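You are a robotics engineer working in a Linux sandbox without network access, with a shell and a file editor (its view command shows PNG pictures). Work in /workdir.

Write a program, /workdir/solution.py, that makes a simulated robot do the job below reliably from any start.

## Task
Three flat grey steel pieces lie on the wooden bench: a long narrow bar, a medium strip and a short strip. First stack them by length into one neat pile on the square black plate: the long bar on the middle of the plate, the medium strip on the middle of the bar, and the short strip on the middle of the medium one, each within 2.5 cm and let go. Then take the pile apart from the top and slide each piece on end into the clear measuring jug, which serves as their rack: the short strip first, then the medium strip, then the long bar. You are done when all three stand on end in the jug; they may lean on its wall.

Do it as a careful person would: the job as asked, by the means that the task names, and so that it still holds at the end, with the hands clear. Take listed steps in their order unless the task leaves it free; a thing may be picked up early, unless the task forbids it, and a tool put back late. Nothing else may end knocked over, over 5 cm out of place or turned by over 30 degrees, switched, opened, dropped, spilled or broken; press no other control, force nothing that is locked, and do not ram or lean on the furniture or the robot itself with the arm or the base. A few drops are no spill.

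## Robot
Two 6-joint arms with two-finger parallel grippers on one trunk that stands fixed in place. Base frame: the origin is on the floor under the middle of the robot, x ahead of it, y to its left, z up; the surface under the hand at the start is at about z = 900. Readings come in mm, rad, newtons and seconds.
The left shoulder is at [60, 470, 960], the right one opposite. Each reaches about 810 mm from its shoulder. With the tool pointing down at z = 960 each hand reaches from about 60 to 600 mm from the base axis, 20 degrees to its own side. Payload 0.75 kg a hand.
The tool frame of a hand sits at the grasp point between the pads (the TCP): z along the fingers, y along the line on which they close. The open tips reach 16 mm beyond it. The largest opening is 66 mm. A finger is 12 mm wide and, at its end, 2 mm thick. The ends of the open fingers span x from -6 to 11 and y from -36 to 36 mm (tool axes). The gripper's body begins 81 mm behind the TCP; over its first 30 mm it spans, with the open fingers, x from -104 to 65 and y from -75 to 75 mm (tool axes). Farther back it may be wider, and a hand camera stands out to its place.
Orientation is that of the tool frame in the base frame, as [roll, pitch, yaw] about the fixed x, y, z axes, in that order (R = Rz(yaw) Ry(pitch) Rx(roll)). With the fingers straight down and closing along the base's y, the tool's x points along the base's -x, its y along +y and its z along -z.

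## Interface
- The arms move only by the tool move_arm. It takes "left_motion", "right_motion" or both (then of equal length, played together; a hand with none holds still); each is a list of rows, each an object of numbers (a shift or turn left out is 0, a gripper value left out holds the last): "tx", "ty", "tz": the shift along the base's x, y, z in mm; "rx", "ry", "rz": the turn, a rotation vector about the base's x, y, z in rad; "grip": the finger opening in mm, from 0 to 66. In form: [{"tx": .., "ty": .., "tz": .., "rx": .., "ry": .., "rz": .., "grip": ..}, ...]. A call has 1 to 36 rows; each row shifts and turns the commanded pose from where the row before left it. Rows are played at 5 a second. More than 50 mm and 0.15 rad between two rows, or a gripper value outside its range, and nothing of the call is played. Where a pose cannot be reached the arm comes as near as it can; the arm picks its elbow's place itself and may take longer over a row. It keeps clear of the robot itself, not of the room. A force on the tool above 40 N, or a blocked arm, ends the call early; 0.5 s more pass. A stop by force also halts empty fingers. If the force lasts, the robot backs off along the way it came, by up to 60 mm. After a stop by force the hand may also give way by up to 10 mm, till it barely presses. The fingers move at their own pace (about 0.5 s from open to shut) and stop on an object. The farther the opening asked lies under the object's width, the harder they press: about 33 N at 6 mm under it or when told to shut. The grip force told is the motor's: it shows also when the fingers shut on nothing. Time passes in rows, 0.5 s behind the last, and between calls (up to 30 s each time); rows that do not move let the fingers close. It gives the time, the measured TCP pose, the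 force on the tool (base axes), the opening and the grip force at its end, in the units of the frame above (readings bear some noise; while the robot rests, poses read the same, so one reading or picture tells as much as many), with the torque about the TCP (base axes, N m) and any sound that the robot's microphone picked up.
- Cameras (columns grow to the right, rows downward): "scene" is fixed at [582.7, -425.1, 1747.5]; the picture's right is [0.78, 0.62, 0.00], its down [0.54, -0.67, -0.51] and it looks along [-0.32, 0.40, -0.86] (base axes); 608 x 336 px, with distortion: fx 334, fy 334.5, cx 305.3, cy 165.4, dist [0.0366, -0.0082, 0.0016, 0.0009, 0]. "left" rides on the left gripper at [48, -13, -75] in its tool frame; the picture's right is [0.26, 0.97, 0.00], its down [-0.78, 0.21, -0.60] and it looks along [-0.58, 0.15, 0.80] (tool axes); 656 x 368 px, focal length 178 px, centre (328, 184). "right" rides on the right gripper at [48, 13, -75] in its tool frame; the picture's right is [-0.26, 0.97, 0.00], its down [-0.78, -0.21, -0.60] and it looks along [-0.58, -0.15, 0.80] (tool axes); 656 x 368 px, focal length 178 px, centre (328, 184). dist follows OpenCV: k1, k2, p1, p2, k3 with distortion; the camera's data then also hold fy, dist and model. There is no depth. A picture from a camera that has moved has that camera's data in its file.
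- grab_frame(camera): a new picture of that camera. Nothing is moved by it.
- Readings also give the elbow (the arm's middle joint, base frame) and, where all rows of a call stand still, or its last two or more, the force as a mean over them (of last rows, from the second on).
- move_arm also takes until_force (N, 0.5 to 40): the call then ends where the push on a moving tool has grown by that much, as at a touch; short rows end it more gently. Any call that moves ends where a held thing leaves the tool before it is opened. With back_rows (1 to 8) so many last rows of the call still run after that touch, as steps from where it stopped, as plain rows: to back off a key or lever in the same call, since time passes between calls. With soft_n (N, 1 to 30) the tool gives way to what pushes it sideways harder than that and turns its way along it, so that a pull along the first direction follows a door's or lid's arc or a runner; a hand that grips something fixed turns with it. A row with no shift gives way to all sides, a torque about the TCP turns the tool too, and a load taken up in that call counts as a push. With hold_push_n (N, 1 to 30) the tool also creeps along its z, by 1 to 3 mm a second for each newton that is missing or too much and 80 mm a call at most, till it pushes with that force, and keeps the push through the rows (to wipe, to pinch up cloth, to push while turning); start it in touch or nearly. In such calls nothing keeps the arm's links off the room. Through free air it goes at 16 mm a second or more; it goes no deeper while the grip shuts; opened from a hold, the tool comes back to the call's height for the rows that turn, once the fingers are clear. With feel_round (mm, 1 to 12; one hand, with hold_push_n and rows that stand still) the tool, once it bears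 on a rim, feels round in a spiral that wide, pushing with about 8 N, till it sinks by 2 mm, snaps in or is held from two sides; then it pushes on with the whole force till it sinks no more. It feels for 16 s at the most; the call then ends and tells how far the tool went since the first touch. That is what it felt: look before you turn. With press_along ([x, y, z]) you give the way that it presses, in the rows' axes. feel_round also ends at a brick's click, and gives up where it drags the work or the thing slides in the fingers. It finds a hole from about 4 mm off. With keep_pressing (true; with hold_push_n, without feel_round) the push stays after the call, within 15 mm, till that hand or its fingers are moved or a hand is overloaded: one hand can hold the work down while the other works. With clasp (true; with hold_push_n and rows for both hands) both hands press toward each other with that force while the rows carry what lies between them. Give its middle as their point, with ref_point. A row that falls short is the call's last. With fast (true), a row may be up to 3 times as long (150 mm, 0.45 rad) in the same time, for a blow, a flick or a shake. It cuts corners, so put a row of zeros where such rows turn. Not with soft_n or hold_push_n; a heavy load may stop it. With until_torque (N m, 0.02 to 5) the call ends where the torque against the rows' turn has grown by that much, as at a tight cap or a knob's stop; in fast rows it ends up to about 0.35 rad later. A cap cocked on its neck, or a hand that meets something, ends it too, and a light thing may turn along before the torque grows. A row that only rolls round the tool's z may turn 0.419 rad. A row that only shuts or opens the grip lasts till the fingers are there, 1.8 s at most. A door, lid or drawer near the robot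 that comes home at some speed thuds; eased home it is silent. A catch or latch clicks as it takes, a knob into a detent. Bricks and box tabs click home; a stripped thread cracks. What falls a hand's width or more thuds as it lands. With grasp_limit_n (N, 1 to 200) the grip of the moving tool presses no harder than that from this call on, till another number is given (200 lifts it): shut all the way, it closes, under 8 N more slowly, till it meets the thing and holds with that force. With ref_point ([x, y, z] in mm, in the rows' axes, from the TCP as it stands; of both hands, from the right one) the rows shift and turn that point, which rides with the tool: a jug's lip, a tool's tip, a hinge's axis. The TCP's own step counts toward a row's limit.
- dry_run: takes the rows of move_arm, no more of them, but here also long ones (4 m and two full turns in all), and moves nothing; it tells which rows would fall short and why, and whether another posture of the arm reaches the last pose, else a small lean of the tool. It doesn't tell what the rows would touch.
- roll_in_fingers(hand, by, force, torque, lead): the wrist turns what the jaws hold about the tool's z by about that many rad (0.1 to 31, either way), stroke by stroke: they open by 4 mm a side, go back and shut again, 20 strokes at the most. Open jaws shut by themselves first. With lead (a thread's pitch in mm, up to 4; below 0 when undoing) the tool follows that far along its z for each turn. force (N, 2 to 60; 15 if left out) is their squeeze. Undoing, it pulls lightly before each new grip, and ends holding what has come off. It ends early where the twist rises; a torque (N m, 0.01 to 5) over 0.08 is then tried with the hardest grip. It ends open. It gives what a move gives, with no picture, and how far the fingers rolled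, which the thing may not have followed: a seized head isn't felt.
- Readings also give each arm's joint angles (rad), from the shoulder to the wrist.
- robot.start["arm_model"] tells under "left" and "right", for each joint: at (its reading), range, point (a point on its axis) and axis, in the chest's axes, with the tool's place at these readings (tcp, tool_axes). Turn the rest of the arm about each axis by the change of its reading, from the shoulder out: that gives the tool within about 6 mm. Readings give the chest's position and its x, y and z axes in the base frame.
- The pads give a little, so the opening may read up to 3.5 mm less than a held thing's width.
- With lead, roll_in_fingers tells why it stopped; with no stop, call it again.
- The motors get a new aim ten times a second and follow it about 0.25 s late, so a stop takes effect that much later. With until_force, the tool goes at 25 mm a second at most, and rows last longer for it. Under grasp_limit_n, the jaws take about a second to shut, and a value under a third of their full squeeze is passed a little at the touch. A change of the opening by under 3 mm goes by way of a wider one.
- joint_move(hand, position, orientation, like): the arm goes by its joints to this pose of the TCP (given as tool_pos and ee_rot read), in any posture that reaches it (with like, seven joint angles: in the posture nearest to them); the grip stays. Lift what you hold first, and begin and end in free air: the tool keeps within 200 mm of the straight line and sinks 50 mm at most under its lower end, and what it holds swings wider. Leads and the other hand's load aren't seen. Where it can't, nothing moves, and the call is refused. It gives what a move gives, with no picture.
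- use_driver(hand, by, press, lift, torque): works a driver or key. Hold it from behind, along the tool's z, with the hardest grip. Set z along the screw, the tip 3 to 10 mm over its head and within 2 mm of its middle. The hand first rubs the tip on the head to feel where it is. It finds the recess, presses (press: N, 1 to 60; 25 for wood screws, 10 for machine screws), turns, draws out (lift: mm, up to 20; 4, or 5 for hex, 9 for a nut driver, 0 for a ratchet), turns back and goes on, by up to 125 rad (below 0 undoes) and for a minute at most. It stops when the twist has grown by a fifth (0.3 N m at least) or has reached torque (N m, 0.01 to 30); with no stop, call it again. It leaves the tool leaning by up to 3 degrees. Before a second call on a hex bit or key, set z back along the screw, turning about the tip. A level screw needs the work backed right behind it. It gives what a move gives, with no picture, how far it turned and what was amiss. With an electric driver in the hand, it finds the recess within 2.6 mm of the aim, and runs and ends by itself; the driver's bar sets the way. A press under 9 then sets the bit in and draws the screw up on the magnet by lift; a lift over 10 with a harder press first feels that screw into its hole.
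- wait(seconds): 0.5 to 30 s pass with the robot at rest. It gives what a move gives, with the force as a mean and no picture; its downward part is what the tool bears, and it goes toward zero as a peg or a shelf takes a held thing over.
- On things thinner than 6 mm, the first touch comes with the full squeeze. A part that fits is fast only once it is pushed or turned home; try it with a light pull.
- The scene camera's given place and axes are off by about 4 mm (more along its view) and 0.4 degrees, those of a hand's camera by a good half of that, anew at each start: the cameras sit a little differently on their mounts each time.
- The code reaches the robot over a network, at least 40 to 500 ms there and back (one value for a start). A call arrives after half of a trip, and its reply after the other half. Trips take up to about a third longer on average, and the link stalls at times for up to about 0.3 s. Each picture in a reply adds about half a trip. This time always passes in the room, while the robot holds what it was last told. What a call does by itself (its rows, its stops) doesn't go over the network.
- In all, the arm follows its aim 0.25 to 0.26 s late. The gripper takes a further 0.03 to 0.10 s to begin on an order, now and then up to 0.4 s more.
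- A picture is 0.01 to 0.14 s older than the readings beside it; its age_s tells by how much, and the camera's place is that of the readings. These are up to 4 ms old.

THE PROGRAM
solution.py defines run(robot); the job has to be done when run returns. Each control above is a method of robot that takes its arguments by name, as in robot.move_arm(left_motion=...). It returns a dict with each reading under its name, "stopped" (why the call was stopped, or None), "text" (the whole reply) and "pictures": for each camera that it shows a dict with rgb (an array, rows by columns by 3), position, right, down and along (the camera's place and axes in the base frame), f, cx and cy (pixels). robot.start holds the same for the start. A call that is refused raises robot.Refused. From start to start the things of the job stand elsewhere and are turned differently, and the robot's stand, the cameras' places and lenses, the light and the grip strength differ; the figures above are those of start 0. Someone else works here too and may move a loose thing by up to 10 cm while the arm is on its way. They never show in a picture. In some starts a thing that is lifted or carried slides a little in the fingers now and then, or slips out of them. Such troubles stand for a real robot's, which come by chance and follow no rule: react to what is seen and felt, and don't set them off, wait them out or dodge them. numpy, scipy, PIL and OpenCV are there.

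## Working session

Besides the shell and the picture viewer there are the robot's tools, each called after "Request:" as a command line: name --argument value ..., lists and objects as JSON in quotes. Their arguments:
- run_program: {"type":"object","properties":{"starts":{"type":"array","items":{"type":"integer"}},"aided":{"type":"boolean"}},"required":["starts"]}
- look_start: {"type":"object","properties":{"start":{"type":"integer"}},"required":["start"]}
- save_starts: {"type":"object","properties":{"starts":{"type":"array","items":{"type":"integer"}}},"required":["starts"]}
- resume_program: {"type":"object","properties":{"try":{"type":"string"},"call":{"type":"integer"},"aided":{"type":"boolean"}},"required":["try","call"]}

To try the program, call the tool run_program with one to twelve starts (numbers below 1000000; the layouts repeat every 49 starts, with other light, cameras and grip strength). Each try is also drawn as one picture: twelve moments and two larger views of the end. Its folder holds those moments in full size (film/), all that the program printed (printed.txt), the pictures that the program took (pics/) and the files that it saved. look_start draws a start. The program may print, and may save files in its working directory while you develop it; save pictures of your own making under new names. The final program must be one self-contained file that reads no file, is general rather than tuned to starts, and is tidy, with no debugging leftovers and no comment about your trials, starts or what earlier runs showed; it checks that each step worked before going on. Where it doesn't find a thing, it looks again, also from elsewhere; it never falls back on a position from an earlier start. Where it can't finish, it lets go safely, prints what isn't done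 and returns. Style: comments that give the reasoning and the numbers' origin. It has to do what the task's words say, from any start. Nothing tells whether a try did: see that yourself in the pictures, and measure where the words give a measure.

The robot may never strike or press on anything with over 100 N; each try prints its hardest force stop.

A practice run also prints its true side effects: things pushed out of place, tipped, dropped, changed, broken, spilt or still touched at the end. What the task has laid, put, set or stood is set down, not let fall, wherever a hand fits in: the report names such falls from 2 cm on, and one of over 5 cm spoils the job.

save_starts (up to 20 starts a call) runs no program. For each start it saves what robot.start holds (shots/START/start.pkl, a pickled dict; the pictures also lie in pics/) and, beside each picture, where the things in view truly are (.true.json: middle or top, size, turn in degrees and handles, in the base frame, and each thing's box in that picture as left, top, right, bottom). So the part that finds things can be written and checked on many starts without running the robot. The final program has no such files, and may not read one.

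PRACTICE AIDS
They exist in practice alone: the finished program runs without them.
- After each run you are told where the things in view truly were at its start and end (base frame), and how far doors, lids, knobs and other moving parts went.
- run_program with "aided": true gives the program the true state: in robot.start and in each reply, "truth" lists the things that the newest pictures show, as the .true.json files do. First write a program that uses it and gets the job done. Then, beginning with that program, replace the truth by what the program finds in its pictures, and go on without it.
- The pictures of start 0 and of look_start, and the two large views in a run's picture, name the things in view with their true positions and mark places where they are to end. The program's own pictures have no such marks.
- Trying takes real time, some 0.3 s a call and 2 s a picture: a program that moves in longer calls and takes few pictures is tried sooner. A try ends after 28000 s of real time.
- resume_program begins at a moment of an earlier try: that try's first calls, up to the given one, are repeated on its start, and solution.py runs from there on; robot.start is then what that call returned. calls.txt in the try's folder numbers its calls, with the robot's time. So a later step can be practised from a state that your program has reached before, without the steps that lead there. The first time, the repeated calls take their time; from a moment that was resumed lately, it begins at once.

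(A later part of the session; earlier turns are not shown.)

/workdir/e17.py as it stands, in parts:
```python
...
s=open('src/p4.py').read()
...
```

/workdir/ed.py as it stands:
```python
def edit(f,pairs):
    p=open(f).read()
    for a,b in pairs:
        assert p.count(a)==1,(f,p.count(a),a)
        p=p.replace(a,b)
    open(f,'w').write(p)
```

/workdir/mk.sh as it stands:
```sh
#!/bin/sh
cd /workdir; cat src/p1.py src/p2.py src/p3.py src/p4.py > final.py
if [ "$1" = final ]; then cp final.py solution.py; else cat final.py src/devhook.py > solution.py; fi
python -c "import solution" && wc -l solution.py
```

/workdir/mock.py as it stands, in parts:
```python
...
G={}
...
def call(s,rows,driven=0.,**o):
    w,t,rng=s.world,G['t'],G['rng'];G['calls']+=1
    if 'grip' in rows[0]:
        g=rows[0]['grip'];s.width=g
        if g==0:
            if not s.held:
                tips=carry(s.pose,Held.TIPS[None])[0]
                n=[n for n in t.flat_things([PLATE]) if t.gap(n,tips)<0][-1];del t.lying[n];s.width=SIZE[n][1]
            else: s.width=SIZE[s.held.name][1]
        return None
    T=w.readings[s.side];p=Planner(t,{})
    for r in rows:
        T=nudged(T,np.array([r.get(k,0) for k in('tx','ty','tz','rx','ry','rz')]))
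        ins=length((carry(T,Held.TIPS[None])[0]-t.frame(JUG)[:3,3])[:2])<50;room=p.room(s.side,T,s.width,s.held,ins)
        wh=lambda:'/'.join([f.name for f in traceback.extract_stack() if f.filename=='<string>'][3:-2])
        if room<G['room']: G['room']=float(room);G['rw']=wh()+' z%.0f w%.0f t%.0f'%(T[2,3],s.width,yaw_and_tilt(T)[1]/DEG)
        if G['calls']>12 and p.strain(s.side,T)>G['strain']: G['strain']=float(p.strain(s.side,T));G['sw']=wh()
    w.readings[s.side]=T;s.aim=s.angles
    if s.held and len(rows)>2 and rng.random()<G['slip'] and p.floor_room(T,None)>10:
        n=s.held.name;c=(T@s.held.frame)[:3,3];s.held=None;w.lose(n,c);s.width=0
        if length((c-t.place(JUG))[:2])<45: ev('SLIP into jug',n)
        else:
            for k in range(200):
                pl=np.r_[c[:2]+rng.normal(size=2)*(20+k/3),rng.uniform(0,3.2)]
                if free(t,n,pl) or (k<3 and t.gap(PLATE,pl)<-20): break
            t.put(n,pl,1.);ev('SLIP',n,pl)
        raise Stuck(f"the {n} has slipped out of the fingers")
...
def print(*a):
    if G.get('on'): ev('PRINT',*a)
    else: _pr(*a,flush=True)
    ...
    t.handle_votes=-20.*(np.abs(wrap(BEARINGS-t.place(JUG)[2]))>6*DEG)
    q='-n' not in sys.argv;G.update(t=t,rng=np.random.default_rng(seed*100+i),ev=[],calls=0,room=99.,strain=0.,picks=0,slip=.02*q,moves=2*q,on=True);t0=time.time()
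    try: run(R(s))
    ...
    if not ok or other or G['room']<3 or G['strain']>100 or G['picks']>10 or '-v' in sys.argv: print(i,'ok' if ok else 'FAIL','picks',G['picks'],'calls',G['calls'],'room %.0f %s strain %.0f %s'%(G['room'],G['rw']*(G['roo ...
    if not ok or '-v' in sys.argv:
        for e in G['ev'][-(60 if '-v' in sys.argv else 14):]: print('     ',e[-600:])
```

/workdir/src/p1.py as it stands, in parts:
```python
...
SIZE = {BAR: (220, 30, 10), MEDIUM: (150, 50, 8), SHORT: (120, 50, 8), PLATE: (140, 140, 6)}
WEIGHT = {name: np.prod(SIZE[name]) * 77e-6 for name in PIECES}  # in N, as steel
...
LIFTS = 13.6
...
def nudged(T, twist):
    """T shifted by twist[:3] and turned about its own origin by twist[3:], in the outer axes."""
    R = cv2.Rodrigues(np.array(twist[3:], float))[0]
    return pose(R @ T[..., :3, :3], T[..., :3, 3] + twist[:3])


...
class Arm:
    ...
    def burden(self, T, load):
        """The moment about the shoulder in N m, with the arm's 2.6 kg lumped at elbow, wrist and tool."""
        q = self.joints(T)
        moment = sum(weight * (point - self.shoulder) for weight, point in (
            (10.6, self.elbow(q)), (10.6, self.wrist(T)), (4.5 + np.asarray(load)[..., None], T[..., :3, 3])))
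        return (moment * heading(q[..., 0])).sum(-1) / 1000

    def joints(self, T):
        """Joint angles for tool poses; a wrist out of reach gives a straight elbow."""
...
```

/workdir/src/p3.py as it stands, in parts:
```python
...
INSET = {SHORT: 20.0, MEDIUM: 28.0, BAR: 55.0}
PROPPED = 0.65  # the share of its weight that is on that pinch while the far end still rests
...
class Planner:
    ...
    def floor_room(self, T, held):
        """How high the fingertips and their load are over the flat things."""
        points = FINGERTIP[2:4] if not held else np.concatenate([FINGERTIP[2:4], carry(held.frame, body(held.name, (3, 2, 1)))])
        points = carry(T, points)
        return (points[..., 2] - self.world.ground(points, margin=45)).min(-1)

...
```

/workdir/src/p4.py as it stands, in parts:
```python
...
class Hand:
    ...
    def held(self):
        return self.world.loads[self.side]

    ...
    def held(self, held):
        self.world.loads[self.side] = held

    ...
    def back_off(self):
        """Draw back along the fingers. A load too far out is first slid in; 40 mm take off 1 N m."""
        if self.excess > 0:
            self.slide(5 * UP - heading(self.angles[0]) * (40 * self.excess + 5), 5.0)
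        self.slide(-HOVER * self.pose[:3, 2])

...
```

Request:
resume_program --try "020_start17" --call 482 --aided true

```text
start 17: the program ran to its end; ended at 694 s after 30 calls; force stops 0; side effects: burr bar is still touched; picture: runs/027_start17/film.png
truly, at the start (base frame, mm): sawn flat bar middle [637.0, -246.0, 905.0], turned -180.0 degrees; scaly cover plate middle [612.0, -94.0, 903.0], turned -158.0 degrees; long butt strip middle [562.0, -341.0, 904.0], turned -180.0 degrees; short butt strip middle [607.0, 320.0, 904.0], turned -180.0 degrees; water jug middle [596.0, 189.0, 972.0], turned 170.0 degrees
truly, at the end (base frame, mm): sawn flat bar middle [544.0, -146.0, 947.0], turned -145.0 degrees; scaly cover plate middle [612.0, -94.0, 903.0], turned -159.0 degrees; long butt strip middle [619.0, 185.0, 969.0], turned 151.0 degrees; short butt strip middle [623.0, 186.0, 953.0], turned -36.0 degrees; jug top [612.0, 186.0, 904.0], turned 172.0 degrees; vice jaw middle [305.0, 720.0, 970.0], slid to -0.0 (shut 0.0, open 80.0); tin of primer middle [800.0, -60.0, 958.0], turned -180.0 degrees; lid middle [800.0, -60.0, 1019.0], turned -180.0 degrees; vice screw bar middle [230.0, 720.0, 946.0], turned to -0.0 degrees (shut 0.0, open 200.0); water jug middle [598.0, 189.0, 972.0], turned 172.0 degrees; steel offcut middle [785.0, 137.0, 918.0], turned 30.0 degrees; steel offcut middle [837.0, 136.0, 918.0], turned -40.0 degrees; scrap dish middle [810.0, 160.0, 921.0], turned -180.0 degrees; steel offcut middle [787.0, 183.0, 918.0], turned -110.0 degrees; sanding block middle [845.0, -450.0, 915.0], turned -180.0 degrees; steel offcut middle [834.0, 183.0, 918.0], turned -180.0 degrees
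truly, parts that move: vice jaw slides from 0 (shut) to 80 (open) mm: -0 at the start, -0 to -0 on the way, -0 at the end; vice screw bar turns from 0 (shut) to 200 (open) degrees: -0 at the start, -0 to -0 on the way, -0 at the end
[  0   656] start el 45 [613.7 -93.2 921.8] 29.5 excess 1.30
[  4   665] lifted el 72 [ 542.2 -140.5  958.3] 29.5 excess -1.21
[  6   668] hover el 51 [ 590.7 -105.9  957.5] 29.5 excess 0.52
[ 14   676] settled el 54 [ 588.2 -110.5  952.6] 29.5 excess 0.40
0.2086246524446551
[ 23   686] down el 45 [613.3 -93.2 922.1] 29.5 excess 1.29
[ 27   694] lifted el 73 [ 544.2 -143.3  957.5] 29.5 excess -1.22
```

```bash
cd /workdir; export OMP_NUM_THREADS=1; python - <<'E'
from ed import edit
edit('src/p4.py',[('40 mm take off 1 N m.','35 mm take off 1 N m.'),('(40 * self.excess + 5)','(35 * self.excess + 4)')])
edit('mock.py',[
("        T=nudged(T,np.array([r.get(k,0) for k in('tx','ty','tz','rx','ry','rz')]))\n","        T0=T;T=nudged(T,np.array([r.get(k,0) for k in('tx','ty','tz','rx','ry','rz')]))\n"),
("        if room<G['room']:","""        if s.held:
            k=wh().split('/');k='/'.join([x for x in k if x in('pick','put','stand_up','slide_in','lay_down','back_off','travel','inspect','sink')]);prop=k=='stand_up' and p.floor_room(T,None)<SIZE[s.held.name][0]-INSET[s.held.name]-20
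            ex=s.arm.burden(T,WEIGHT[s.held.name]*(PROPPED if prop else 1))-LIFTS;up=(s.arm.joints(T)-s.arm.joints(T0))[1]*1000
            if ex>0:
                e=G['ex'].setdefault(s.held.name[:3]+':'+k,[0,0]);e[0]=max(e[0],ex);e[1]+=max(up,0)*(ex>.15)
        if room<G['room']:"""),
("G.update(t=t,","G.update(ex={},t=t,"),
("    if not ok or '-v' in sys.argv:\n","    if G['ex'] and '-x' in sys.argv: print(i,'picks',G['picks'],*['%s %.1f/%.0f'%(k,*v) for k,v in G['ex'].items()])\n    if not ok or '-v' in sys.argv:\n"),
])
E
./mk.sh; (python mock.py 0 48 2 -n -x -2 > o1.txt 2>&1 &  python mock.py 1 48 2 -n -x -2 > o2.txt 2>&1; wait); cat o1.txt o2.txt | sort -n -s | cut -c1-330
```

```text
2221 solution.py
0 ok picks 8 calls 220 room -1 slide_in/follow z1021 w56 t30 strain 22  28s 
1 picks 7 lon:pick/back_off 0.7/99
2 ok picks 6 calls 170 room -0 slide_in/follow z1021 w56 t30 strain 8  10s 
6 picks 8 lon:put 0.4/0
9 picks 7 lon:pick/back_off 0.4/35 sho:put/travel 0.2/0 sho:put 0.9/0
12 ok picks 7 calls 194 room -0  z1015 w50 t30 strain 53  15s 
13 picks 6 sho:put 0.1/0
14 ok picks 7 calls 191 room -1 slide_in/follow z1021 w56 t30 strain 6  15s 
17 ok picks 10 calls 283 room -1 slide_in/follow z1021 w56 t30 strain 21  58s 
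17 picks 10 lon:put 0.8/0 med:put/travel 0.2/0 med:put 1.0/0 sho:put 0.1/0 sho:pick/back_off 0.0/0
18 ok picks 6 calls 174 room -2  z1015 w50 t34 strain 23  7s 
21 ok picks 6 calls 168 room -0  z1015 w50 t30 strain 9  9s 
23 picks 6 sho:put 0.2/0
25 picks 6 lon:put 0.3/0
26 ok picks 6 calls 170 room -1 slide_in/follow z1021 w56 t30 strain 2  9s 
29 picks 9 lon:put 0.2/0
30 picks 8 lon:put 0.3/0 med:put 0.0/0
32 ok picks 10 calls 262 room -1 slide_in/follow z1021 w56 t30 strain 33  73s 
34 picks 6 lon:put/travel 0.0/0 lon:put 0.4/0 med:put 0.2/0
35 picks 6 lon:put/travel 0.0/0 lon:put 0.4/0 med:put 0.1/0
36 ok picks 7 calls 190 room -3  z1015 w50 t37 strain 48  46s 
37 ok picks 7 calls 195 room -0  z1015 w50 t30 strain 33  28s 
38 ok picks 7 calls 203 room -0 slide_in/follow z1021 w56 t30 strain 28  39s drag
39 picks 10 lon:put 0.4/0 med:put 0.1/0 med:pick/back_off 0.0/0 lon:pick/back_off 0.3/20
40 picks 6 sho:put 0.3/0
41 ok picks 10 calls 253 room -6  z1015 w50 t44 strain 32  44s 
41 picks 10 med: 0.0/0
43 picks 8 lon:pick/back_off 0.0/0
44 picks 8 lon:pick/back_off 0.6/60
45 picks 6 lon:pick/back_off 0.1/0
46 picks 6 lon:pick/back_off 0.0/0
```

Request:
run_program --starts '[136,115,99,142,107,137,100,110]' --aided true

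```text
start 136: the program ran to its end; ended at 886 s after 640 calls; force stops 0; side effects: none; picture: runs/028_start136/film.png
truly, at the start (base frame, mm): sawn flat bar middle [437.0, -369.0, 905.0], turned 180.0 degrees; scaly cover plate middle [450.0, -218.0, 903.0], turned -151.0 degrees; long butt strip middle [370.0, -435.0, 904.0], turned 180.0 degrees; short butt strip middle [406.0, 189.0, 904.0], turned 180.0 degrees; jug top [366.0, 25.0, 904.0], turned 35.0 degrees; vice jaw middle [305.0, 770.0, 970.0], slid to -0.0 (shut 0.0, open 80.0); water jug middle [378.0, 33.0, 972.0], turned 35.0 degrees; vice screw bar middle [230.0, 770.0, 946.0], turned to -0.0 degrees (shut 0.0, open 200.0); safety goggles middle [810.0, 450.0, 937.0], turned -90.0 degrees
truly, at the end (base frame, mm): sawn flat bar middle [377.0, 42.0, 1001.0], turned 56.0 degrees; scaly cover plate middle [450.0, -218.0, 903.0], turned -151.0 degrees; long butt strip middle [372.0, 36.0, 971.0], turned 55.0 degrees; short butt strip middle [374.0, 39.0, 957.0], turned -125.0 degrees; jug top [368.0, 29.0, 904.0], turned 35.0 degrees
truly, parts that move: vice jaw slides from 0 (shut) to 80 (open) mm: -0 at the start, -0 to -0 on the way, -0 at the end; vice screw bar turns from 0 (shut) to 200 (open) degrees: -0 at the start, -0 to -0 on the way, -0 at the end; right fitting bench drawer slides from 0 (shut) to 415 (open) mm: 0 at the start, 0 to 0 on the way, 0 at the end
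[883] Done: the pile was built, and all three pieces stand in the jug.
END ('lon', 121, 904.0, 15) ('med', 121, 904.0, 7) ('sho', 123, 904.0, 11)
calls 640 looks 69 cpu 89

start 115: the program ran to its end; ended at 830 s after 566 calls; force stops 0; side effects: none; picture: runs/028_start115/film.png
truly, at the start (base frame, mm): sawn flat bar middle [637.0, -246.0, 905.0], turned 180.0 degrees; scaly cover plate middle [612.0, -94.0, 903.0], turned -159.0 degrees; long butt strip middle [562.0, -341.0, 904.0], turned 180.0 degrees; short butt strip middle [607.0, 320.0, 904.0], turned 180.0 degrees; water jug middle [596.0, 188.0, 972.0], turned 170.0 degrees
truly, at the end (base frame, mm): sawn flat bar middle [631.0, 175.0, 1006.0], turned 145.0 degrees; scaly cover plate middle [612.0, -94.0, 903.0], turned -158.0 degrees; long butt strip middle [620.0, 185.0, 969.0], turned 147.0 degrees
truly, parts that move: vice jaw slides from 0 (shut) to 80 (open) mm: -0 at the start, -0 to -0 on the way, -0 at the end; right fitting bench drawer slides from 0 (shut) to 415 (open) mm: 0 at the start, 0 to 0 on the way, 0 at the end; left fitting bench drawer slides from 0 (shut) to 415 (open) mm: 0 at the start, 0 to 0 on the way, 0 at the end; vice screw bar turns from 0 (shut) to 200 (open) degrees: -0 at the start, -0 to -0 on the way, -0 at the end
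[828] Done: the pile was built, and all three pieces stand in the jug.
END ('lon', 125, 912.0, 22) ('med', 125, 904.0, 8) ('sho', 130, 904.0, 6)
calls 566 looks 59 cpu 109

start 99: the program ran to its end; ended at 609 s after 446 calls; force stops 0; side effects: none; picture: runs/028_start99/film.png
truly, at the start (base frame, mm): sawn flat bar middle [375.0, -52.0, 905.0], turned -180.0 degrees; scaly cover plate middle [421.0, 67.0, 903.0], turned -7.0 degrees; long butt strip middle [486.0, -132.0, 904.0], turned -180.0 degrees; short butt strip middle [381.0, 456.0, 904.0], turned -180.0 degrees; water jug middle [416.0, 297.0, 972.0], turned 121.0 degrees; steel offcut middle [737.0, 183.0, 918.0], turned -110.0 degrees; safety goggles middle [760.0, 400.0, 937.0], turned -90.0 degrees; steel offcut middle [735.0, 137.0, 918.0], turned 30.0 degrees
truly, at the end (base frame, mm): sawn flat bar middle [441.0, 275.0, 1007.0], turned 151.0 degrees; scaly cover plate middle [421.0, 67.0, 903.0], turned -7.0 degrees; long butt strip middle [428.0, 280.0, 969.0], turned 149.0 degrees; short butt strip middle [429.0, 271.0, 954.0], turned -27.0 degrees; vice jaw middle [255.0, 720.0, 970.0], slid to -0.0 (shut 0.0, open 80.0); vice screw bar middle [180.0, 720.0, 946.0], turned to -0.0 degrees (shut 0.0, open 200.0); water jug middle [416.0, 297.0, 972.0], turned 120.0 degrees
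truly, parts that move: vice jaw slides from 0 (shut) to 80 (open) mm: -0 at the start, -0 to -0 on the way, -0 at the end; vice screw bar turns from 0 (shut) to 200 (open) degrees: -0 at the start, -0 to -0 on the way, -0 at the end
[606] Done: the pile was built, and all three pieces stand in the jug.
END ('lon', 123, 912.0, 20) ('med', 123, 904.0, 6) ('sho', 128, 904.0, 14)
calls 446 looks 49 cpu 54

start 142: the program ran to its end; ended at 1882 s after 906 calls; force stops 0; side effects: jug tipped; spilled 499 ml or g; jug was pushed out of place; something was spilt; picture: runs/028_start142/film.png
truly, at the start (base frame, mm): sawn flat bar middle [487.0, -22.0, 905.0], turned -180.0 degrees; scaly cover plate middle [460.0, 122.0, 903.0], turned -13.0 degrees; long butt strip middle [330.0, -107.0, 904.0], turned -180.0 degrees; short butt strip middle [427.0, 481.0, 904.0], turned -180.0 degrees; water jug middle [376.0, 334.0, 972.0], turned 153.0 degrees; left fitting bench drawer middle [448.0, 529.0, 778.0], slid to 0.0 (shut 0.0, open 415.0); safety goggles middle [760.0, 500.0, 937.0], turned -90.0 degrees; steel offcut middle [737.0, 283.0, 918.0], turned -110.0 degrees; steel offcut middle [735.0, 237.0, 918.0], turned 30.0 degrees; scrap dish middle [760.0, 260.0, 921.0], turned -180.0 degrees; steel offcut middle [784.0, 283.0, 918.0], turned -180.0 degrees; steel offcut middle [787.0, 236.0, 918.0], turned -40.0 degrees
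truly, at the end (base frame, mm): sawn flat bar middle [463.0, 122.0, 911.0], turned 113.0 degrees; scaly cover plate middle [460.0, 122.0, 903.0], turned -13.0 degrees; long butt strip middle [460.0, 117.0, 920.0], turned -64.0 degrees; short butt strip middle [461.0, 118.0, 928.0], turned 116.0 degrees; water jug middle [318.0, 280.0, 948.0], turned -120.0 degrees
truly, parts that move: left fitting bench drawer slides from 0 (shut) to 415 (open) mm: 0 at the start, 0 to 0 on the way, 0 at the end; vice jaw slides from 0 (shut) to 80 (open) mm: -0 at the start, -0 to -0 on the way, -0 at the end; right fitting bench drawer slides from 0 (shut) to 415 (open) mm: 0 at the start, 0 to 0 on the way, 0 at the end; vice screw bar turns from 0 (shut) to 200 (open) degrees: -0 at the start, -0 to -0 on the way, -0 at the end
[346] Trying again: the short strip does not lie where it was put.
[634] Trying again: not found: short strip.
[886] Trying again: not found: short strip.
[1163] Trying again: not found: short strip.
[1389] Trying again: not found: short strip.
[1640] Trying again: not found: short strip.
[1873] Given up: not found: short strip. Not done: building the pile, standing the short strip in the jug, standing the medium strip in the jug, standing the long bar in the jug.
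END ('lon', 0, 906.0, 219) ('med', 0, 916.0, 221) ('sho', 0, 924.0, 221)
calls 906 looks 156 cpu 596

start 107: the program ran to its end; ended at 608 s after 403 calls; force stops 0; side effects: none; picture: runs/028_start107/film.png
truly, at the start (base frame, mm): sawn flat bar middle [640.0, -218.0, 905.0], turned 180.0 degrees; scaly cover plate middle [443.0, -94.0, 903.0], turned 165.0 degrees; long butt strip middle [541.0, -281.0, 904.0], turned 180.0 degrees; short butt strip middle [553.0, 220.0, 904.0], turned 180.0 degrees; water jug middle [372.0, 123.0, 972.0], turned 65.0 degrees
truly, at the end (base frame, mm): sawn flat bar middle [389.0, 95.0, 1006.0], turned -44.0 degrees; scaly cover plate middle [443.0, -94.0, 903.0], turned 165.0 degrees; long butt strip middle [375.0, 102.0, 969.0], turned -50.0 degrees; short butt strip middle [378.0, 99.0, 955.0], turned -50.0 degrees
truly, parts that move: vice jaw slides from 0 (shut) to 80 (open) mm: -0 at the start, -0 to -0 on the way, -0 at the end
[606] Done: the pile was built, and all three pieces stand in the jug.
END ('lon', 123, 911.0, 20) ('med', 123, 904.0, 4) ('sho', 126, 904.0, 8)
calls 403 looks 47 cpu 57

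start 137: the program ran to its end; ended at 860 s after 682 calls; force stops 10, the hardest at 40 N; side effects: jug was pushed out of place; picture: runs/028_start137/film.png
truly, at the start (base frame, mm): sawn flat bar middle [503.0, -272.0, 905.0], turned 180.0 degrees; scaly cover plate middle [531.0, -42.0, 903.0], turned 109.0 degrees; long butt strip middle [548.0, -367.0, 904.0], turned 180.0 degrees; short butt strip middle [555.0, 303.0, 904.0], turned 180.0 degrees; water jug middle [535.0, 147.0, 972.0], turned 8.0 degrees
truly, at the end (base frame, mm): sawn flat bar middle [534.0, -46.0, 911.0], turned -139.0 degrees; scaly cover plate middle [533.0, -47.0, 903.0], turned 109.0 degrees; long butt strip middle [537.0, -39.0, 920.0], turned -139.0 degrees; short butt strip middle [383.0, 82.0, 904.0], turned 0.0 degrees; vice jaw middle [255.0, 770.0, 970.0], slid to -0.0 (shut 0.0, open 80.0); vice screw bar middle [180.0, 770.0, 946.0], turned to -0.0 degrees (shut 0.0, open 200.0)
truly, parts that move: vice jaw slides from 0 (shut) to 80 (open) mm: -0 at the start, -0 to -0 on the way, -0 at the end; vice screw bar turns from 0 (shut) to 200 (open) degrees: -0 at the start, -0 to -0 on the way, -0 at the end; left fitting bench drawer slides from 0 (shut) to 415 (open) mm: 0 at the start, 0 to 0 on the way, 0 at the end
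[366] Trying again: the short strip leaves a finger no room to come down.
[416] Trying again: the short strip leaves a finger no room to come down.
[464] Trying again: the short strip leaves a finger no room to come down.
[504] Trying again: the jug stands out of reach.
[572] Trying again: the jug stands out of reach.
[632] Trying again: the jug stands out of reach.
[693] Trying again: the jug stands out of reach.
[763] Trying again: the jug stands out of reach.
[825] Given up: the jug stands out of reach. Not done: standing the short strip in the jug, standing the medium strip in the jug, standing the long bar in the jug.
END ('lon', 0, 906.0, 199) ('med', 0, 916.0, 192) ('sho', 0, 900.0, 180)
calls 682 looks 67 cpu 78

start 100: the program ran to its end; ended at 610 s after 410 calls; force stops 0; side effects: none; picture: runs/028_start100/film.png
truly, at the start (base frame, mm): sawn flat bar middle [397.0, -174.0, 905.0], turned 180.0 degrees; scaly cover plate middle [432.0, -25.0, 903.0], turned -23.0 degrees; long butt strip middle [430.0, -238.0, 904.0], turned 180.0 degrees; short butt strip middle [369.0, 313.0, 904.0], turned 180.0 degrees; water jug middle [566.0, 159.0, 972.0], turned -179.0 degrees
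truly, at the end (base frame, mm): sawn flat bar middle [609.0, 159.0, 1005.0], turned 164.0 degrees; scaly cover plate middle [432.0, -25.0, 903.0], turned -23.0 degrees; long butt strip middle [592.0, 159.0, 969.0], turned 154.0 degrees; short butt strip middle [597.0, 160.0, 953.0], turned -33.0 degrees; vice jaw middle [255.0, 820.0, 970.0], slid to -0.0 (shut 0.0, open 80.0); vice screw bar middle [180.0, 820.0, 946.0], turned to -0.0 degrees (shut 0.0, open 200.0)
truly, parts that move: vice jaw slides from 0 (shut) to 80 (open) mm: -0 at the start, -0 to -0 on the way, -0 at the end; vice screw bar turns from 0 (shut) to 200 (open) degrees: -0 at the start, -0 to -0 on the way, -0 at the end; right fitting bench drawer slides from 0 (shut) to 415 (open) mm: 0 at the start, 0 to 0 on the way, 0 at the end
[380] Trying again: the medium strip has slipped out of the fingers.
[607] Done: the pile was built, and all three pieces stand in the jug.
END ('lon', 125, 911.0, 25) ('med', 125, 904.0, 8) ('sho', 129, 904.0, 13)
calls 410 looks 43 cpu 39

start 110: the program ran to its end; ended at 513 s after 418 calls; force stops 0; side effects: none; picture: runs/028_start110/film.png
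truly, at the start (base frame, mm): sawn flat bar middle [516.0, -243.0, 905.0], turned 180.0 degrees; scaly cover plate middle [427.0, -117.0, 903.0], turned -98.0 degrees; long butt strip middle [533.0, -408.0, 904.0], turned 180.0 degrees; short butt strip middle [345.0, 179.0, 904.0], turned 180.0 degrees; water jug middle [478.0, 60.0, 972.0], turned -166.0 degrees
truly, at the end (base frame, mm): sawn flat bar middle [505.0, 54.0, 1001.0], turned -43.0 degrees; scaly cover plate middle [427.0, -117.0, 903.0], turned -98.0 degrees; long butt strip middle [500.0, 59.0, 971.0], turned -43.0 degrees; short butt strip middle [503.0, 58.0, 956.0], turned -43.0 degrees
truly, parts that move: vice screw bar turns from 0 (shut) to 200 (open) degrees: -0 at the start, -0 to -0 on the way, -0 at the end
[172] Trying again: the short strip has slipped out of the fingers.
[511] Done: the pile was built, and all three pieces stand in the jug.
END ('lon', 121, 904.0, 15) ('med', 121, 904.0, 8) ('sho', 123, 904.0, 11)
calls 418 looks 43 cpu 55
```

View /workdir/runs/028_start142/film.png

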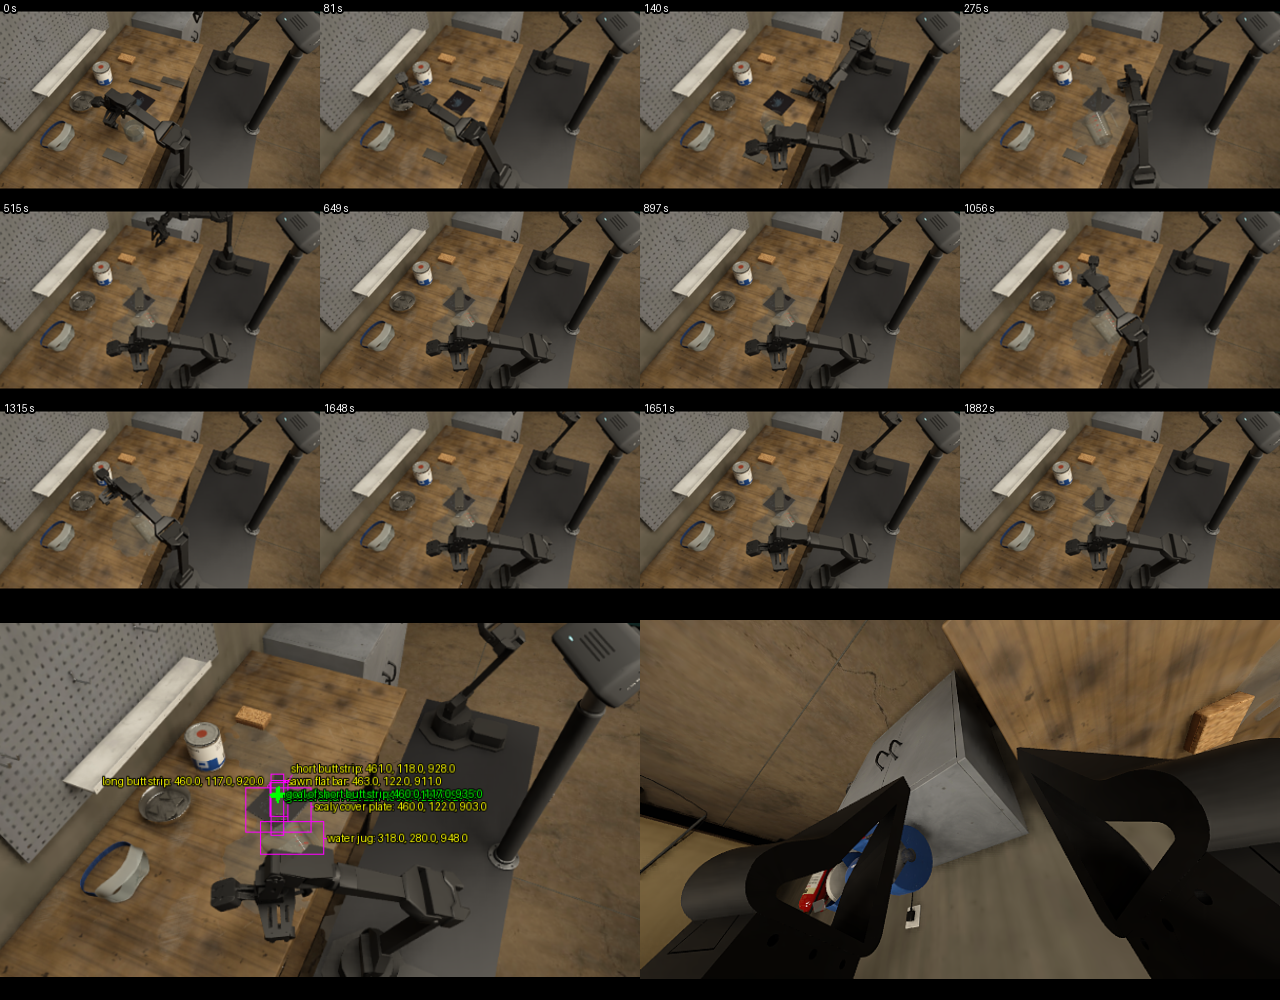

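```bash
cd /workdir; cat lg.sh; cat lk.py; sed -n 1,110p runs/028_start142/log.txt | cut -c1-230
```

```text
#!/bin/sh
# lg.sh RUN from to : log lines between call numbers
awk -v a=$2 -v b=$3 '{n=substr($0,2,4)+0} n>=a && n<=b' runs/$1/log.txt | sed 's/np.float64//; s/pla\[.*H/H/; s/STOPPED stopped in \(row [0-9]*\).*/STOP \1/; s/  */ /g; s/\[ /[/g' | cut -c1-${4:-170}
"""replay logged looks: python lk.py run idx...  (-r: rerun study; -p plain)"""
import sys,pickle,time
exec(open('t1.py').read().split("if __name__")[0]);exec(open('src/p3.py').read())
def world_of(L,snap):
    w=World({h:Arm(h,L['start']) for h in('left','right')});w.__dict__.update(pickle.loads(pickle.dumps(snap)));w.loads={k:held_of(v) for k,v in w.loads.items()};return w
def held_of(t): return None if t is None else Held(*t)
def pic_of(e): return Picture(e['source'],e['data'],e['opening'],held_of(e['held']))
if __name__=='__main__':
    a=[x for x in sys.argv[1:] if not x.startswith('-')];L=pickle.load(open(a[0]+'/log.pkl','rb'));ims=[]
    for i in map(int,a[1:]):
        e=L['looks'][i];pic=pic_of(e)
        if '-r' in sys.argv and e['kind']=='study':
            w=world_of(L,e['before']);print(i,w.study(pic,e['wanted']),errs(w,e['T']) if e['T'] else '')
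        else: w=world_of(L,e.get('after',e['before']));w2=world_of(L,e['before']);w2.prepare(pic)
        im=pic.rgb[:,:,::-1].clip(0,255).astype(np.uint8).copy() if '-p' in sys.argv else show(w,pic)
        cv2.putText(im,str(i),(5,18),0,.6,(0,255,255),2);ims.append(cv2.resize(im,(656,368)))
    cv2.imwrite('dev/a.png',mont(ims,3 if len(ims)>4 else 2))
[  0     0] take_stock 
[  3     5]   travel left [ 230.  560. 1180.] yt[28.  2.] off [-0.9  0.6  0.5] room 119 el 82
[  6     8]   travel right [ 300. -560. 1180.] yt[-21.  11.] off [-0.4 -0.5  1. ] room 119 el 78
[  7     8]   look#0 scene cam [-1.2  1.2  1.7] conf jug,lon,med,pla pla=0.92 sho=0.62 med=0.96 lon=0.94 jug=0.82 seen jug,lon,med,pla pla[-5.5 10.8 -0.3] med[-5.3 17.3  0.1] lon[-7.7 16.9  0.2] jug[ 352.6 -274.2    0. ] H60 9.2s
[  8     8]   look#1 scene cam [-0.5  0.9  1.4] conf jug,lon,med,pla sho=0.62 seen  pla[-4.5  9.2 -0.2] med[-4.5 15.2  0.1] lon[-6.6 14.8  0.2] jug[ 354.7 -276.3    0. ] H43 2.1s
[ 11    28]   travel left [ 360.  270. 1210.] yt[ 1. 10.] off [ 1.6 -1.6  1.1] room 353 el 46
[ 12    28]   look#2 left cam [-4.7 13.1  1.7] conf f,pla,sho sho=0.83 seen sho pla[-3.   5.9  0.1] med[-3.1 10.4  0.1] lon[-5.   9.7  0.1] jug[ 356.9 -280.4    0. ] sho[-6.   8.8 -0.3] H43 2.7s
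[ 15    36]   travel left [ 230.  560. 1180.] yt[28.  2.] off [-0.8 -0.2  1.4] room 593 el 82
[ 18    43]   travel right [ 325. -119. 1073.] yt[54. 10.] off [0.9 0.6 1. ] room 298 el 65
[ 19    43]   look#3 right cam [-5.6 10.9  1.5] conf f,lon,med,pla  seen  pla[-2.6  3.8 -0.1] med[-2.3  7.7 -0.3] lon[-4.   6.7 -0.3] jug[ 357.7 -282.     0. ] sho[-4.3  6.7 -0.4] H43 1.1s
[ 22    48]   travel right [ 541. -138. 1033.] yt[47. 30.] off [-0.5 -0.1  0.2] room 165 el 53
[ 23    48]   look#4 right cam [ 1.3 -4.4 -2.4] conf f,lon  seen  pla[-1.4  3.9 -0. ] med[-0.4  7.2 -0.1] lon[-2.3  6.6 -0.2] jug[ 358.8 -280.4    0. ] sho[-3.9  6.6 -0.3] H43 0.5s
[ 26    55]   travel right [ 300. -560. 1180.] yt[-21.  11.] off [-0.1  0.3  1.2] room 620 el 79
[ 29    60]   travel left [ 432.  501. 1075.] yt[ 3. -0.] off [ 2.   0.7 -0.5] room 392 el 72
[ 30    60]   look#5 left cam [ 0.8 -0.2 -1.1] conf f,sho  seen  pla[-1.6  3.7 -0. ] med[-0.5  7.1 -0. ] lon[-2.5  6.5 -0.2] jug[ 358.6 -280.4    0. ] sho[-3.6  6.4  0.1] H43 0.4s
[ 33    65]   travel left [ 433.  164. 1068.] yt[-41.  20.] off [ 1.3  0.3 -0.9] room 211 el 64
[ 34    65]   look#6 left cam [ 2.1 -1.  -2.5] conf f,lon,med,pla  seen  pla[-1.7  4.   0.1] med[-0.8  6.7 -0. ] lon[-2.1  6.2 -0.1] jug[ 359.  -280.9    0. ] sho[-3.6  6.3  0.1] H43 0.5s
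[ 37    70]   travel left [ 577.  167. 1083.] yt[-32.  50.] off [ 0.4 -0.8  0.2] room 101 el 64
[ 38    70]   look#7 left cam [-1.3  0.3 -1.9] conf f jug=0.70/4 seen jug pla[-1.3  3.8  0.1] med[-0.3  6.5  0. ] lon[-1.6  6.  -0.1] jug[ 359.7 -281.2    0. ] sho[-3.4  6.1  0.1] H43 0.4s
[ 41    74]   travel left [ 450.   -1. 1095.] yt[-32.  50.] off [ 0.7 -0.9  0.2] room 174 el 52
[ 42    74]   look#8 left cam [ 0.2 -0.2 -0.5] conf f,lon jug=0.66/4 seen jug pla[-1.5  3.7  0.1] med[-0.4  6.4  0. ] lon[-1.8  6.  -0. ] jug[ 359.3 -281.1    0. ] sho[-3.5  6.   0.1] H43 0.5s
[ 45    82]   travel left [ 669.  356. 1095.] yt[-32.  50.] off [ 0.3 -0.8  0.2] room 190 el 50
[ 46    82]   look#9 left cam [-0.   0.7  0.1] conf f jug=0.69/5 seen jug pla[-1.2  3.7  0.1] med[-0.2  6.6 -0. ] lon[-1.6  6.1 -0.1] jug[ 359.6 -281.2    0. ] sho[-3.2  6.1  0.1] H43 0.3s
[ 49    89]   travel left [ 230.  560. 1180.] yt[28.  2.] off [ 0.6 -0.2  0.5] room 593 el 82
[ 52    96]   travel right [ 631. -173. 1058.] yt[15. 50.] off [0.8 0.  0.5] room 112 el 51
[ 53    96]   look#10 right cam [0.2 0.2 0.2] conf f jug=0.53/10 seen  pla[-1.2  3.7  0.1] med[-0.2  6.6 -0. ] lon[-1.6  6.1 -0.1] jug[ 359.6 -281.2    0. ] sho[-3.2  6.1  0.1] H43 0.4s
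[ 56   100]   travel right [ 532. -131. 1122.] yt[37. 50.] off [-0.   0.1 -0.6] room 187 el 63
[ 57   100]   look#11 right cam [-0.4 -1.  -0.7] conf f,jug,sho  seen jug pla[-1.3  3.9  0.1] med[-0.4  6.7 -0. ] lon[-1.7  6.2 -0.1] jug[ 359.5 -281.     0. ] sho[-3.1  6.   0.1] H55 0.4s
[ 57   100]   relay? long bar ['60.65', 'right', 'middle', '']
[ 57   100] pick  right long bar 0.00 
[ 60   115]   travel right [452. -16. 952.] yt[-0. 40.] off [ 0.8 -0.4  0.1] room 176 el 52
[ 61   115]   look#12 right cam [-0.4  0.9  1.1] conf f,lon  seen lon pla[-1.2  3.8  0.1] med[-0.3  6.6 -0. ] lon[-1.6  6.1 -0.1] jug[ 359.7 -281.1    0. ] sho[-3.   5.9  0.1] H55 0.4s
[ 62   116]   grip (np.float64(46.0),) -> 46.1
[ 70   124]   lower -> 0.8 off [0.1 0.5 0.9] el 49
[ 71   124]   look#13 right cam [-0.2  0.1  0.5] conf lon  seen lon pla[-1.1  3.8  0.1] med[-0.3  6.6 -0. ] lon[-1.6  6.1 -0.1] jug[ 359.7 -281.1    0. ] sho[-3.   5.9  0.1] H55 0.4s
[ 72   125]   grip (0, 200.0) -> 29.7
[ 75   130] lay_down  right  
[ 75   130] put  right 
[ 78   135]   travel right [286.  20. 953.] yt[-0. 40.] off [-0.4 -3.4 -0.7] room 247 el 63 held err [-2.3  5.4 -0.2] tilt 1 z [932.0, 946.0]
[ 79   135]   look#14 right cam [-0.7  0.9 -0.3] conf med,pla  seen  pla[-0.9  3.8  0.1] med[-0.1  6.7  0. ] jug[ 359.9 -280.9    0. ] sho[-2.9  5.9  0.1] H55 0.3s
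[ 87   143]   lower -> 0.0 off [ 0.5  0.5 -0.2] el 64 held err [-2.3  6.6 -0.1] tilt 0 z [900.0, 910.0]
[ 87   143] let_go  right
[ 88   144]   grip (46,) -> 45.5
[ 91   148]   grip (66.0,) -> 65.6
[ 92   148]   look#15 right cam [ 0.1 -0.   0.3] conf f,lon,med,pla  seen lon pla[-0.8  3.9  0.1] med[-0.   6.7  0.1] jug[ 360.1 -280.9    0. ] sho[-2.8  6.   0.1] lon[-2.3  6.4  0.3] H55 0.4s
[ 92   148] pick  left long bar 0.00 
[ 95   157]   travel right [ 300. -560. 1180.] yt[-21.  11.] off [ 0.1  0.8 -0. ] room 620 el 79
[ 98   164]   travel left [316.  20. 962.] yt[ 0. 10.] off [-0.3 -0.   0.3] room 245 el 52
[ 99   164]   look#16 left cam [2.5 0.6 2.8] conf f,lon,pla  seen lon pla[-0.2  4.3  0.1] med[0.6 6.5 0.2] jug[ 430.  -176.6    0. ] sho[-1.9  6.5  0.1] lon[-3.2  6.   0.3] H55 0.3s
[101   167]   grip (np.float64(46.0),) -> 46.0
[110   175]   lower -> 0.8 off [-0.5  0.2  0.8] el 58
[111   175]   look#17 left cam [ 1.  -0.4  0.3] conf lon,pla  seen lon pla[-0.1  4.4  0.1] med[0.6 6.6 0.2] jug[ 430.  -176.6    0. ] sho[-1.8  6.5  0.1] lon[-3.2  5.9  0.3] H55 0.2s
[112   177]   grip (0, 200.0) -> 29.9
[114   180] put  left  ['plate']
[117   184]   travel left [458. 131. 969.] yt[-66.  10.] off [-0.3  0.5  0.5] room 134 el 57 held err [-2.7  8.  -0.3] tilt 0 z [950.0, 961.0]
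[118   184]   look#18 left cam [ 1.  -0.8 -0.6] conf pla  seen pla pla[-0.4  4.5  0.2] med[0.3 6.6 0.2] jug[ 381.6 -192.4   -0. ] sho[-1.9  6.5  0. ] H55 0.3s
[126   192]   lower -> 3.5 off [ 1.  -0.5  3.4] el 60 held err [-1.4  7.  -0.6] tilt 2 z [905.0, 924.0]
[126   192] let_go  left
[127   193]   grip (46,) -> 45.8
[130   197]   grip (66.0,) -> 65.7
[131   197]   look#19 left cam [ 1.   1.2 -0. ] conf f,lon,pla  seen lon pla[0.1 5.2 0.2] med[0.8 7.3 0.2] jug[ 355.1 -204.5   -0. ] sho[-1.3  7.2  0. ] lon[-0.5  6.5 -0.5] H55 0.4s
[131   197]   relay? medium strip ['4.39', 'right', 'middle', '']
[131   197] pick  right medium strip 0.00 
[134   214]   travel left [ 230.  560. 1180.] yt[28.  2.] off [ 0.9 -0.8 -0.2] room 593 el 83
[137   220]   travel right [ 326. -100.  962.] yt[ 0. 10.] off [-0.3 -0.2 -1. ] room 264 el 76
[138   220]   look#20 right cam [-0.7  0.4  0.8] conf f,med  seen med pla[0.1 5.2 0.2] med[0.7 7.3 0.2] jug[ 382.4 -267.2   -0. ] sho[-1.4  7.2  0. ] lon[-3.5  1.5  2.5] H55 0.4s
[139   222]   grip (np.float64(66.0),) -> 65.6
[147   229]   lower -> 1.8 off [-0.4 -0.8  1.9] el 80
[148   229]   look#21 right cam [-0.2  0.2  0.3] conf f,med  seen med pla[0.1 5.2 0.2] med[0.7 7.3 0.2] jug[ 382.3 -267.2   -0. ] sho[-1.4  7.2  0. ] lon[-3.5  1.5  2.5] H55 0.3s
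[149   231]   grip (0, 200.0) -> 49.5
[151   234] lay_down  right  
[151   234] put  right 
[154   241]   travel right [323. -14. 963.] yt[120.  10.] off [-0.3  0.8  0.5] room 247 el 52 held err [-1.3  7.7 -0.2] tilt 1 z [945.0, 954.0]
[155   241]   look#22 right cam [ 1.2 -1.1  0.6] conf lon,pla  seen  pla[0.1 5.1 0.1] jug[ 382.3 -267.3   -0. ] sho[-1.3  7.1  0. ] lon[-3.6  1.7  2.4] H55 0.2s
[164   249]   lower -> -0.0 off [0.2 0.3 0. ] el 57 held err [1.2 6.4 0. ] tilt 1 z [900.0, 909.0]
[164   249] let_go  right
[165   250]   grip (66,) -> 65.7
[168   254]   grip (66.0,) -> 65.7
[169   254]   look#23 right cam [-0.4  0.4  1. ] conf f,lon,med,pla  seen med pla[0.2 5.8 0.2] jug[ 382.4 -266.7   -0. ] sho[-1.1  7.8  0. ] lon[-3.4  2.5  2.3] med[0.8 4.2 0. ] H55 0.3s
[169   254] pick  left medium strip 0.00 
[172   262]   travel right [ 300. -560. 1180.] yt[-21.  11.] off [-0.8 -0.1 -1.2] room 622 el 80
[175   270]   travel left [317.  -7. 962.] yt[-60.  10.] off [ 0.3 -0.7 -0.6] room 262 el 50
[176   270]   look#24 left cam [-0.8 -0.8  0.1] conf f,med  seen med pla[0.4 5.8 0.1] jug[ 382.7 -266.7   -0. ] sho[-1.   7.8  0. ] lon[-3.3  2.4  2.3] med[ 0.4  4.3 -0.1] H55 0.3s
[177   271]   grip (np.float64(66.0),) -> 65.7
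[185   278]   lower -> 1.0 off [-0.3 -0.1  1. ] el 54
[186   278]   look#25 left cam [ 0.1 -1.5  0.5] conf f,med  seen med pla[0.4 5.9 0.1] jug[ 382.6 -266.7   -0. ] sho[-1.   7.8  0. ] lon[-3.3  2.5  2.3] med[ 0.4  4.3 -0.1] H55 0.4s
[187   280]   grip (0, 200.0) -> 49.9
[189   283] put  left  ['plate', 'long bar']
[192   288]   travel left [458. 128. 979.] yt[-65.  10.] off [ 0.4 -0.5 -0.3] room 136 el 55 held err [-0.3  6.2  0. ] tilt 0 z [960.0, 968.0]
[193   288]   look#26 left cam [ 0.3  1.8 -0.6] conf pla lon=0.27/76 seen pla pla[0.4 5.8 0.1] jug[ 382.6 -266.7   -0. ] sho[-1.   7.8  0. ] lon[-3.4  2.4  2.3] H55 1.3s
[203   298]   lower -> -0.9 off [ 0.9 -0.2 -0.9] el 59 held err [ 0.5  8.2 -0.9] tilt 0 z [916.0, 924.0]
[203   298] let_go  left
[204   299]   grip (66,) -> 65.8
[207   303]   grip (66.0,) -> 65.8
[208   303]   look#27 left cam [-0.1  0.2  0.2] conf f,pla med=0.47/0 seen med pla[0.4 5.8 0.1] jug[ 382.5 -266.7   -0. ] sho[-1.   7.9  0. ] lon[-3.4  3.4  2.3] med[ 0.5  8.2 -0.5] H55 2.0s
[208   303] pick  left short strip 0.00 
[211   310]   travel left [421. 489. 962.] yt[ 0. 10.] off [-0.6  0.4 -0.3] room 381 el 103
[212   310]   look#28 left cam [-1.  -0.2 -0.1] conf f,sho  seen sho pla[0.4 5.8 0.1] jug[ 426.5 -342.3    0. ] sho[-0.9  7.9 -0. ] lon[-3.4  3.4  2.3] med[ 0.5  8.2 -0.5] H55 0.4s
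[213   312]   grip (np.float64(66.0),) -> 65.8
[221   319]   lower -> 1.3 off [0.1 0.3 1.3] el 106
[222   319]   look#29 left cam [ 0.1 -0.4  0.8] conf f,sho  seen sho pla[0.4 5.8 0.1] jug[ 426.5 -342.3    0. ] sho[-0.9  8.  -0. ] lon[-3.4  3.4  2.3] med[ 0.5  8.2 -0.5] H55 0.3s
[223   321]   grip (0, 200.0) -> 49.6
[225   323] put  left  ['plate', 'long bar', 'medium strip']
[228   330]   travel left [458. 130. 987.] yt[-64.  10.] off [ 0.2  0.6 -0.3] room 138 el 54 held err [ 0.2  5.9 -1. ] tilt 0 z [968.0, 977.0]
[229   330]   look#30 left cam [0.8 0.4 0.2] conf pla lon=0.26/75 med=0.26/45 seen pla pla[0.4 5.8 0.2] jug[ 425.2 -244.7   -0. ] lon[-3.4  3.4  2.3] med[ 0.5  8.2 -0.5] H55 3.1s
[238   341]   lower -> -0.3 off [ 0.7 -0.2 -0.3] el 58 held err [ 0.3  7.  -0.3] tilt 0 z [924.0, 932.0]
[238   341] let_go  left
[239   343]   grip (66,) -> 65.6
[242   346]   grip (66.0,) -> 65.6
[243   346]   look#31 left cam [ 0.3  0.3 -0. ] conf f,pla sho=0.32/5 seen  pla[0.4 6.  0.2] jug[ 425.2 -244.5   -0. ] lon[-3.4  3.6  2.3] med[ 0.5  8.2 -0.5] sho[0.1 6.2 0.1] H55 1.8s
```

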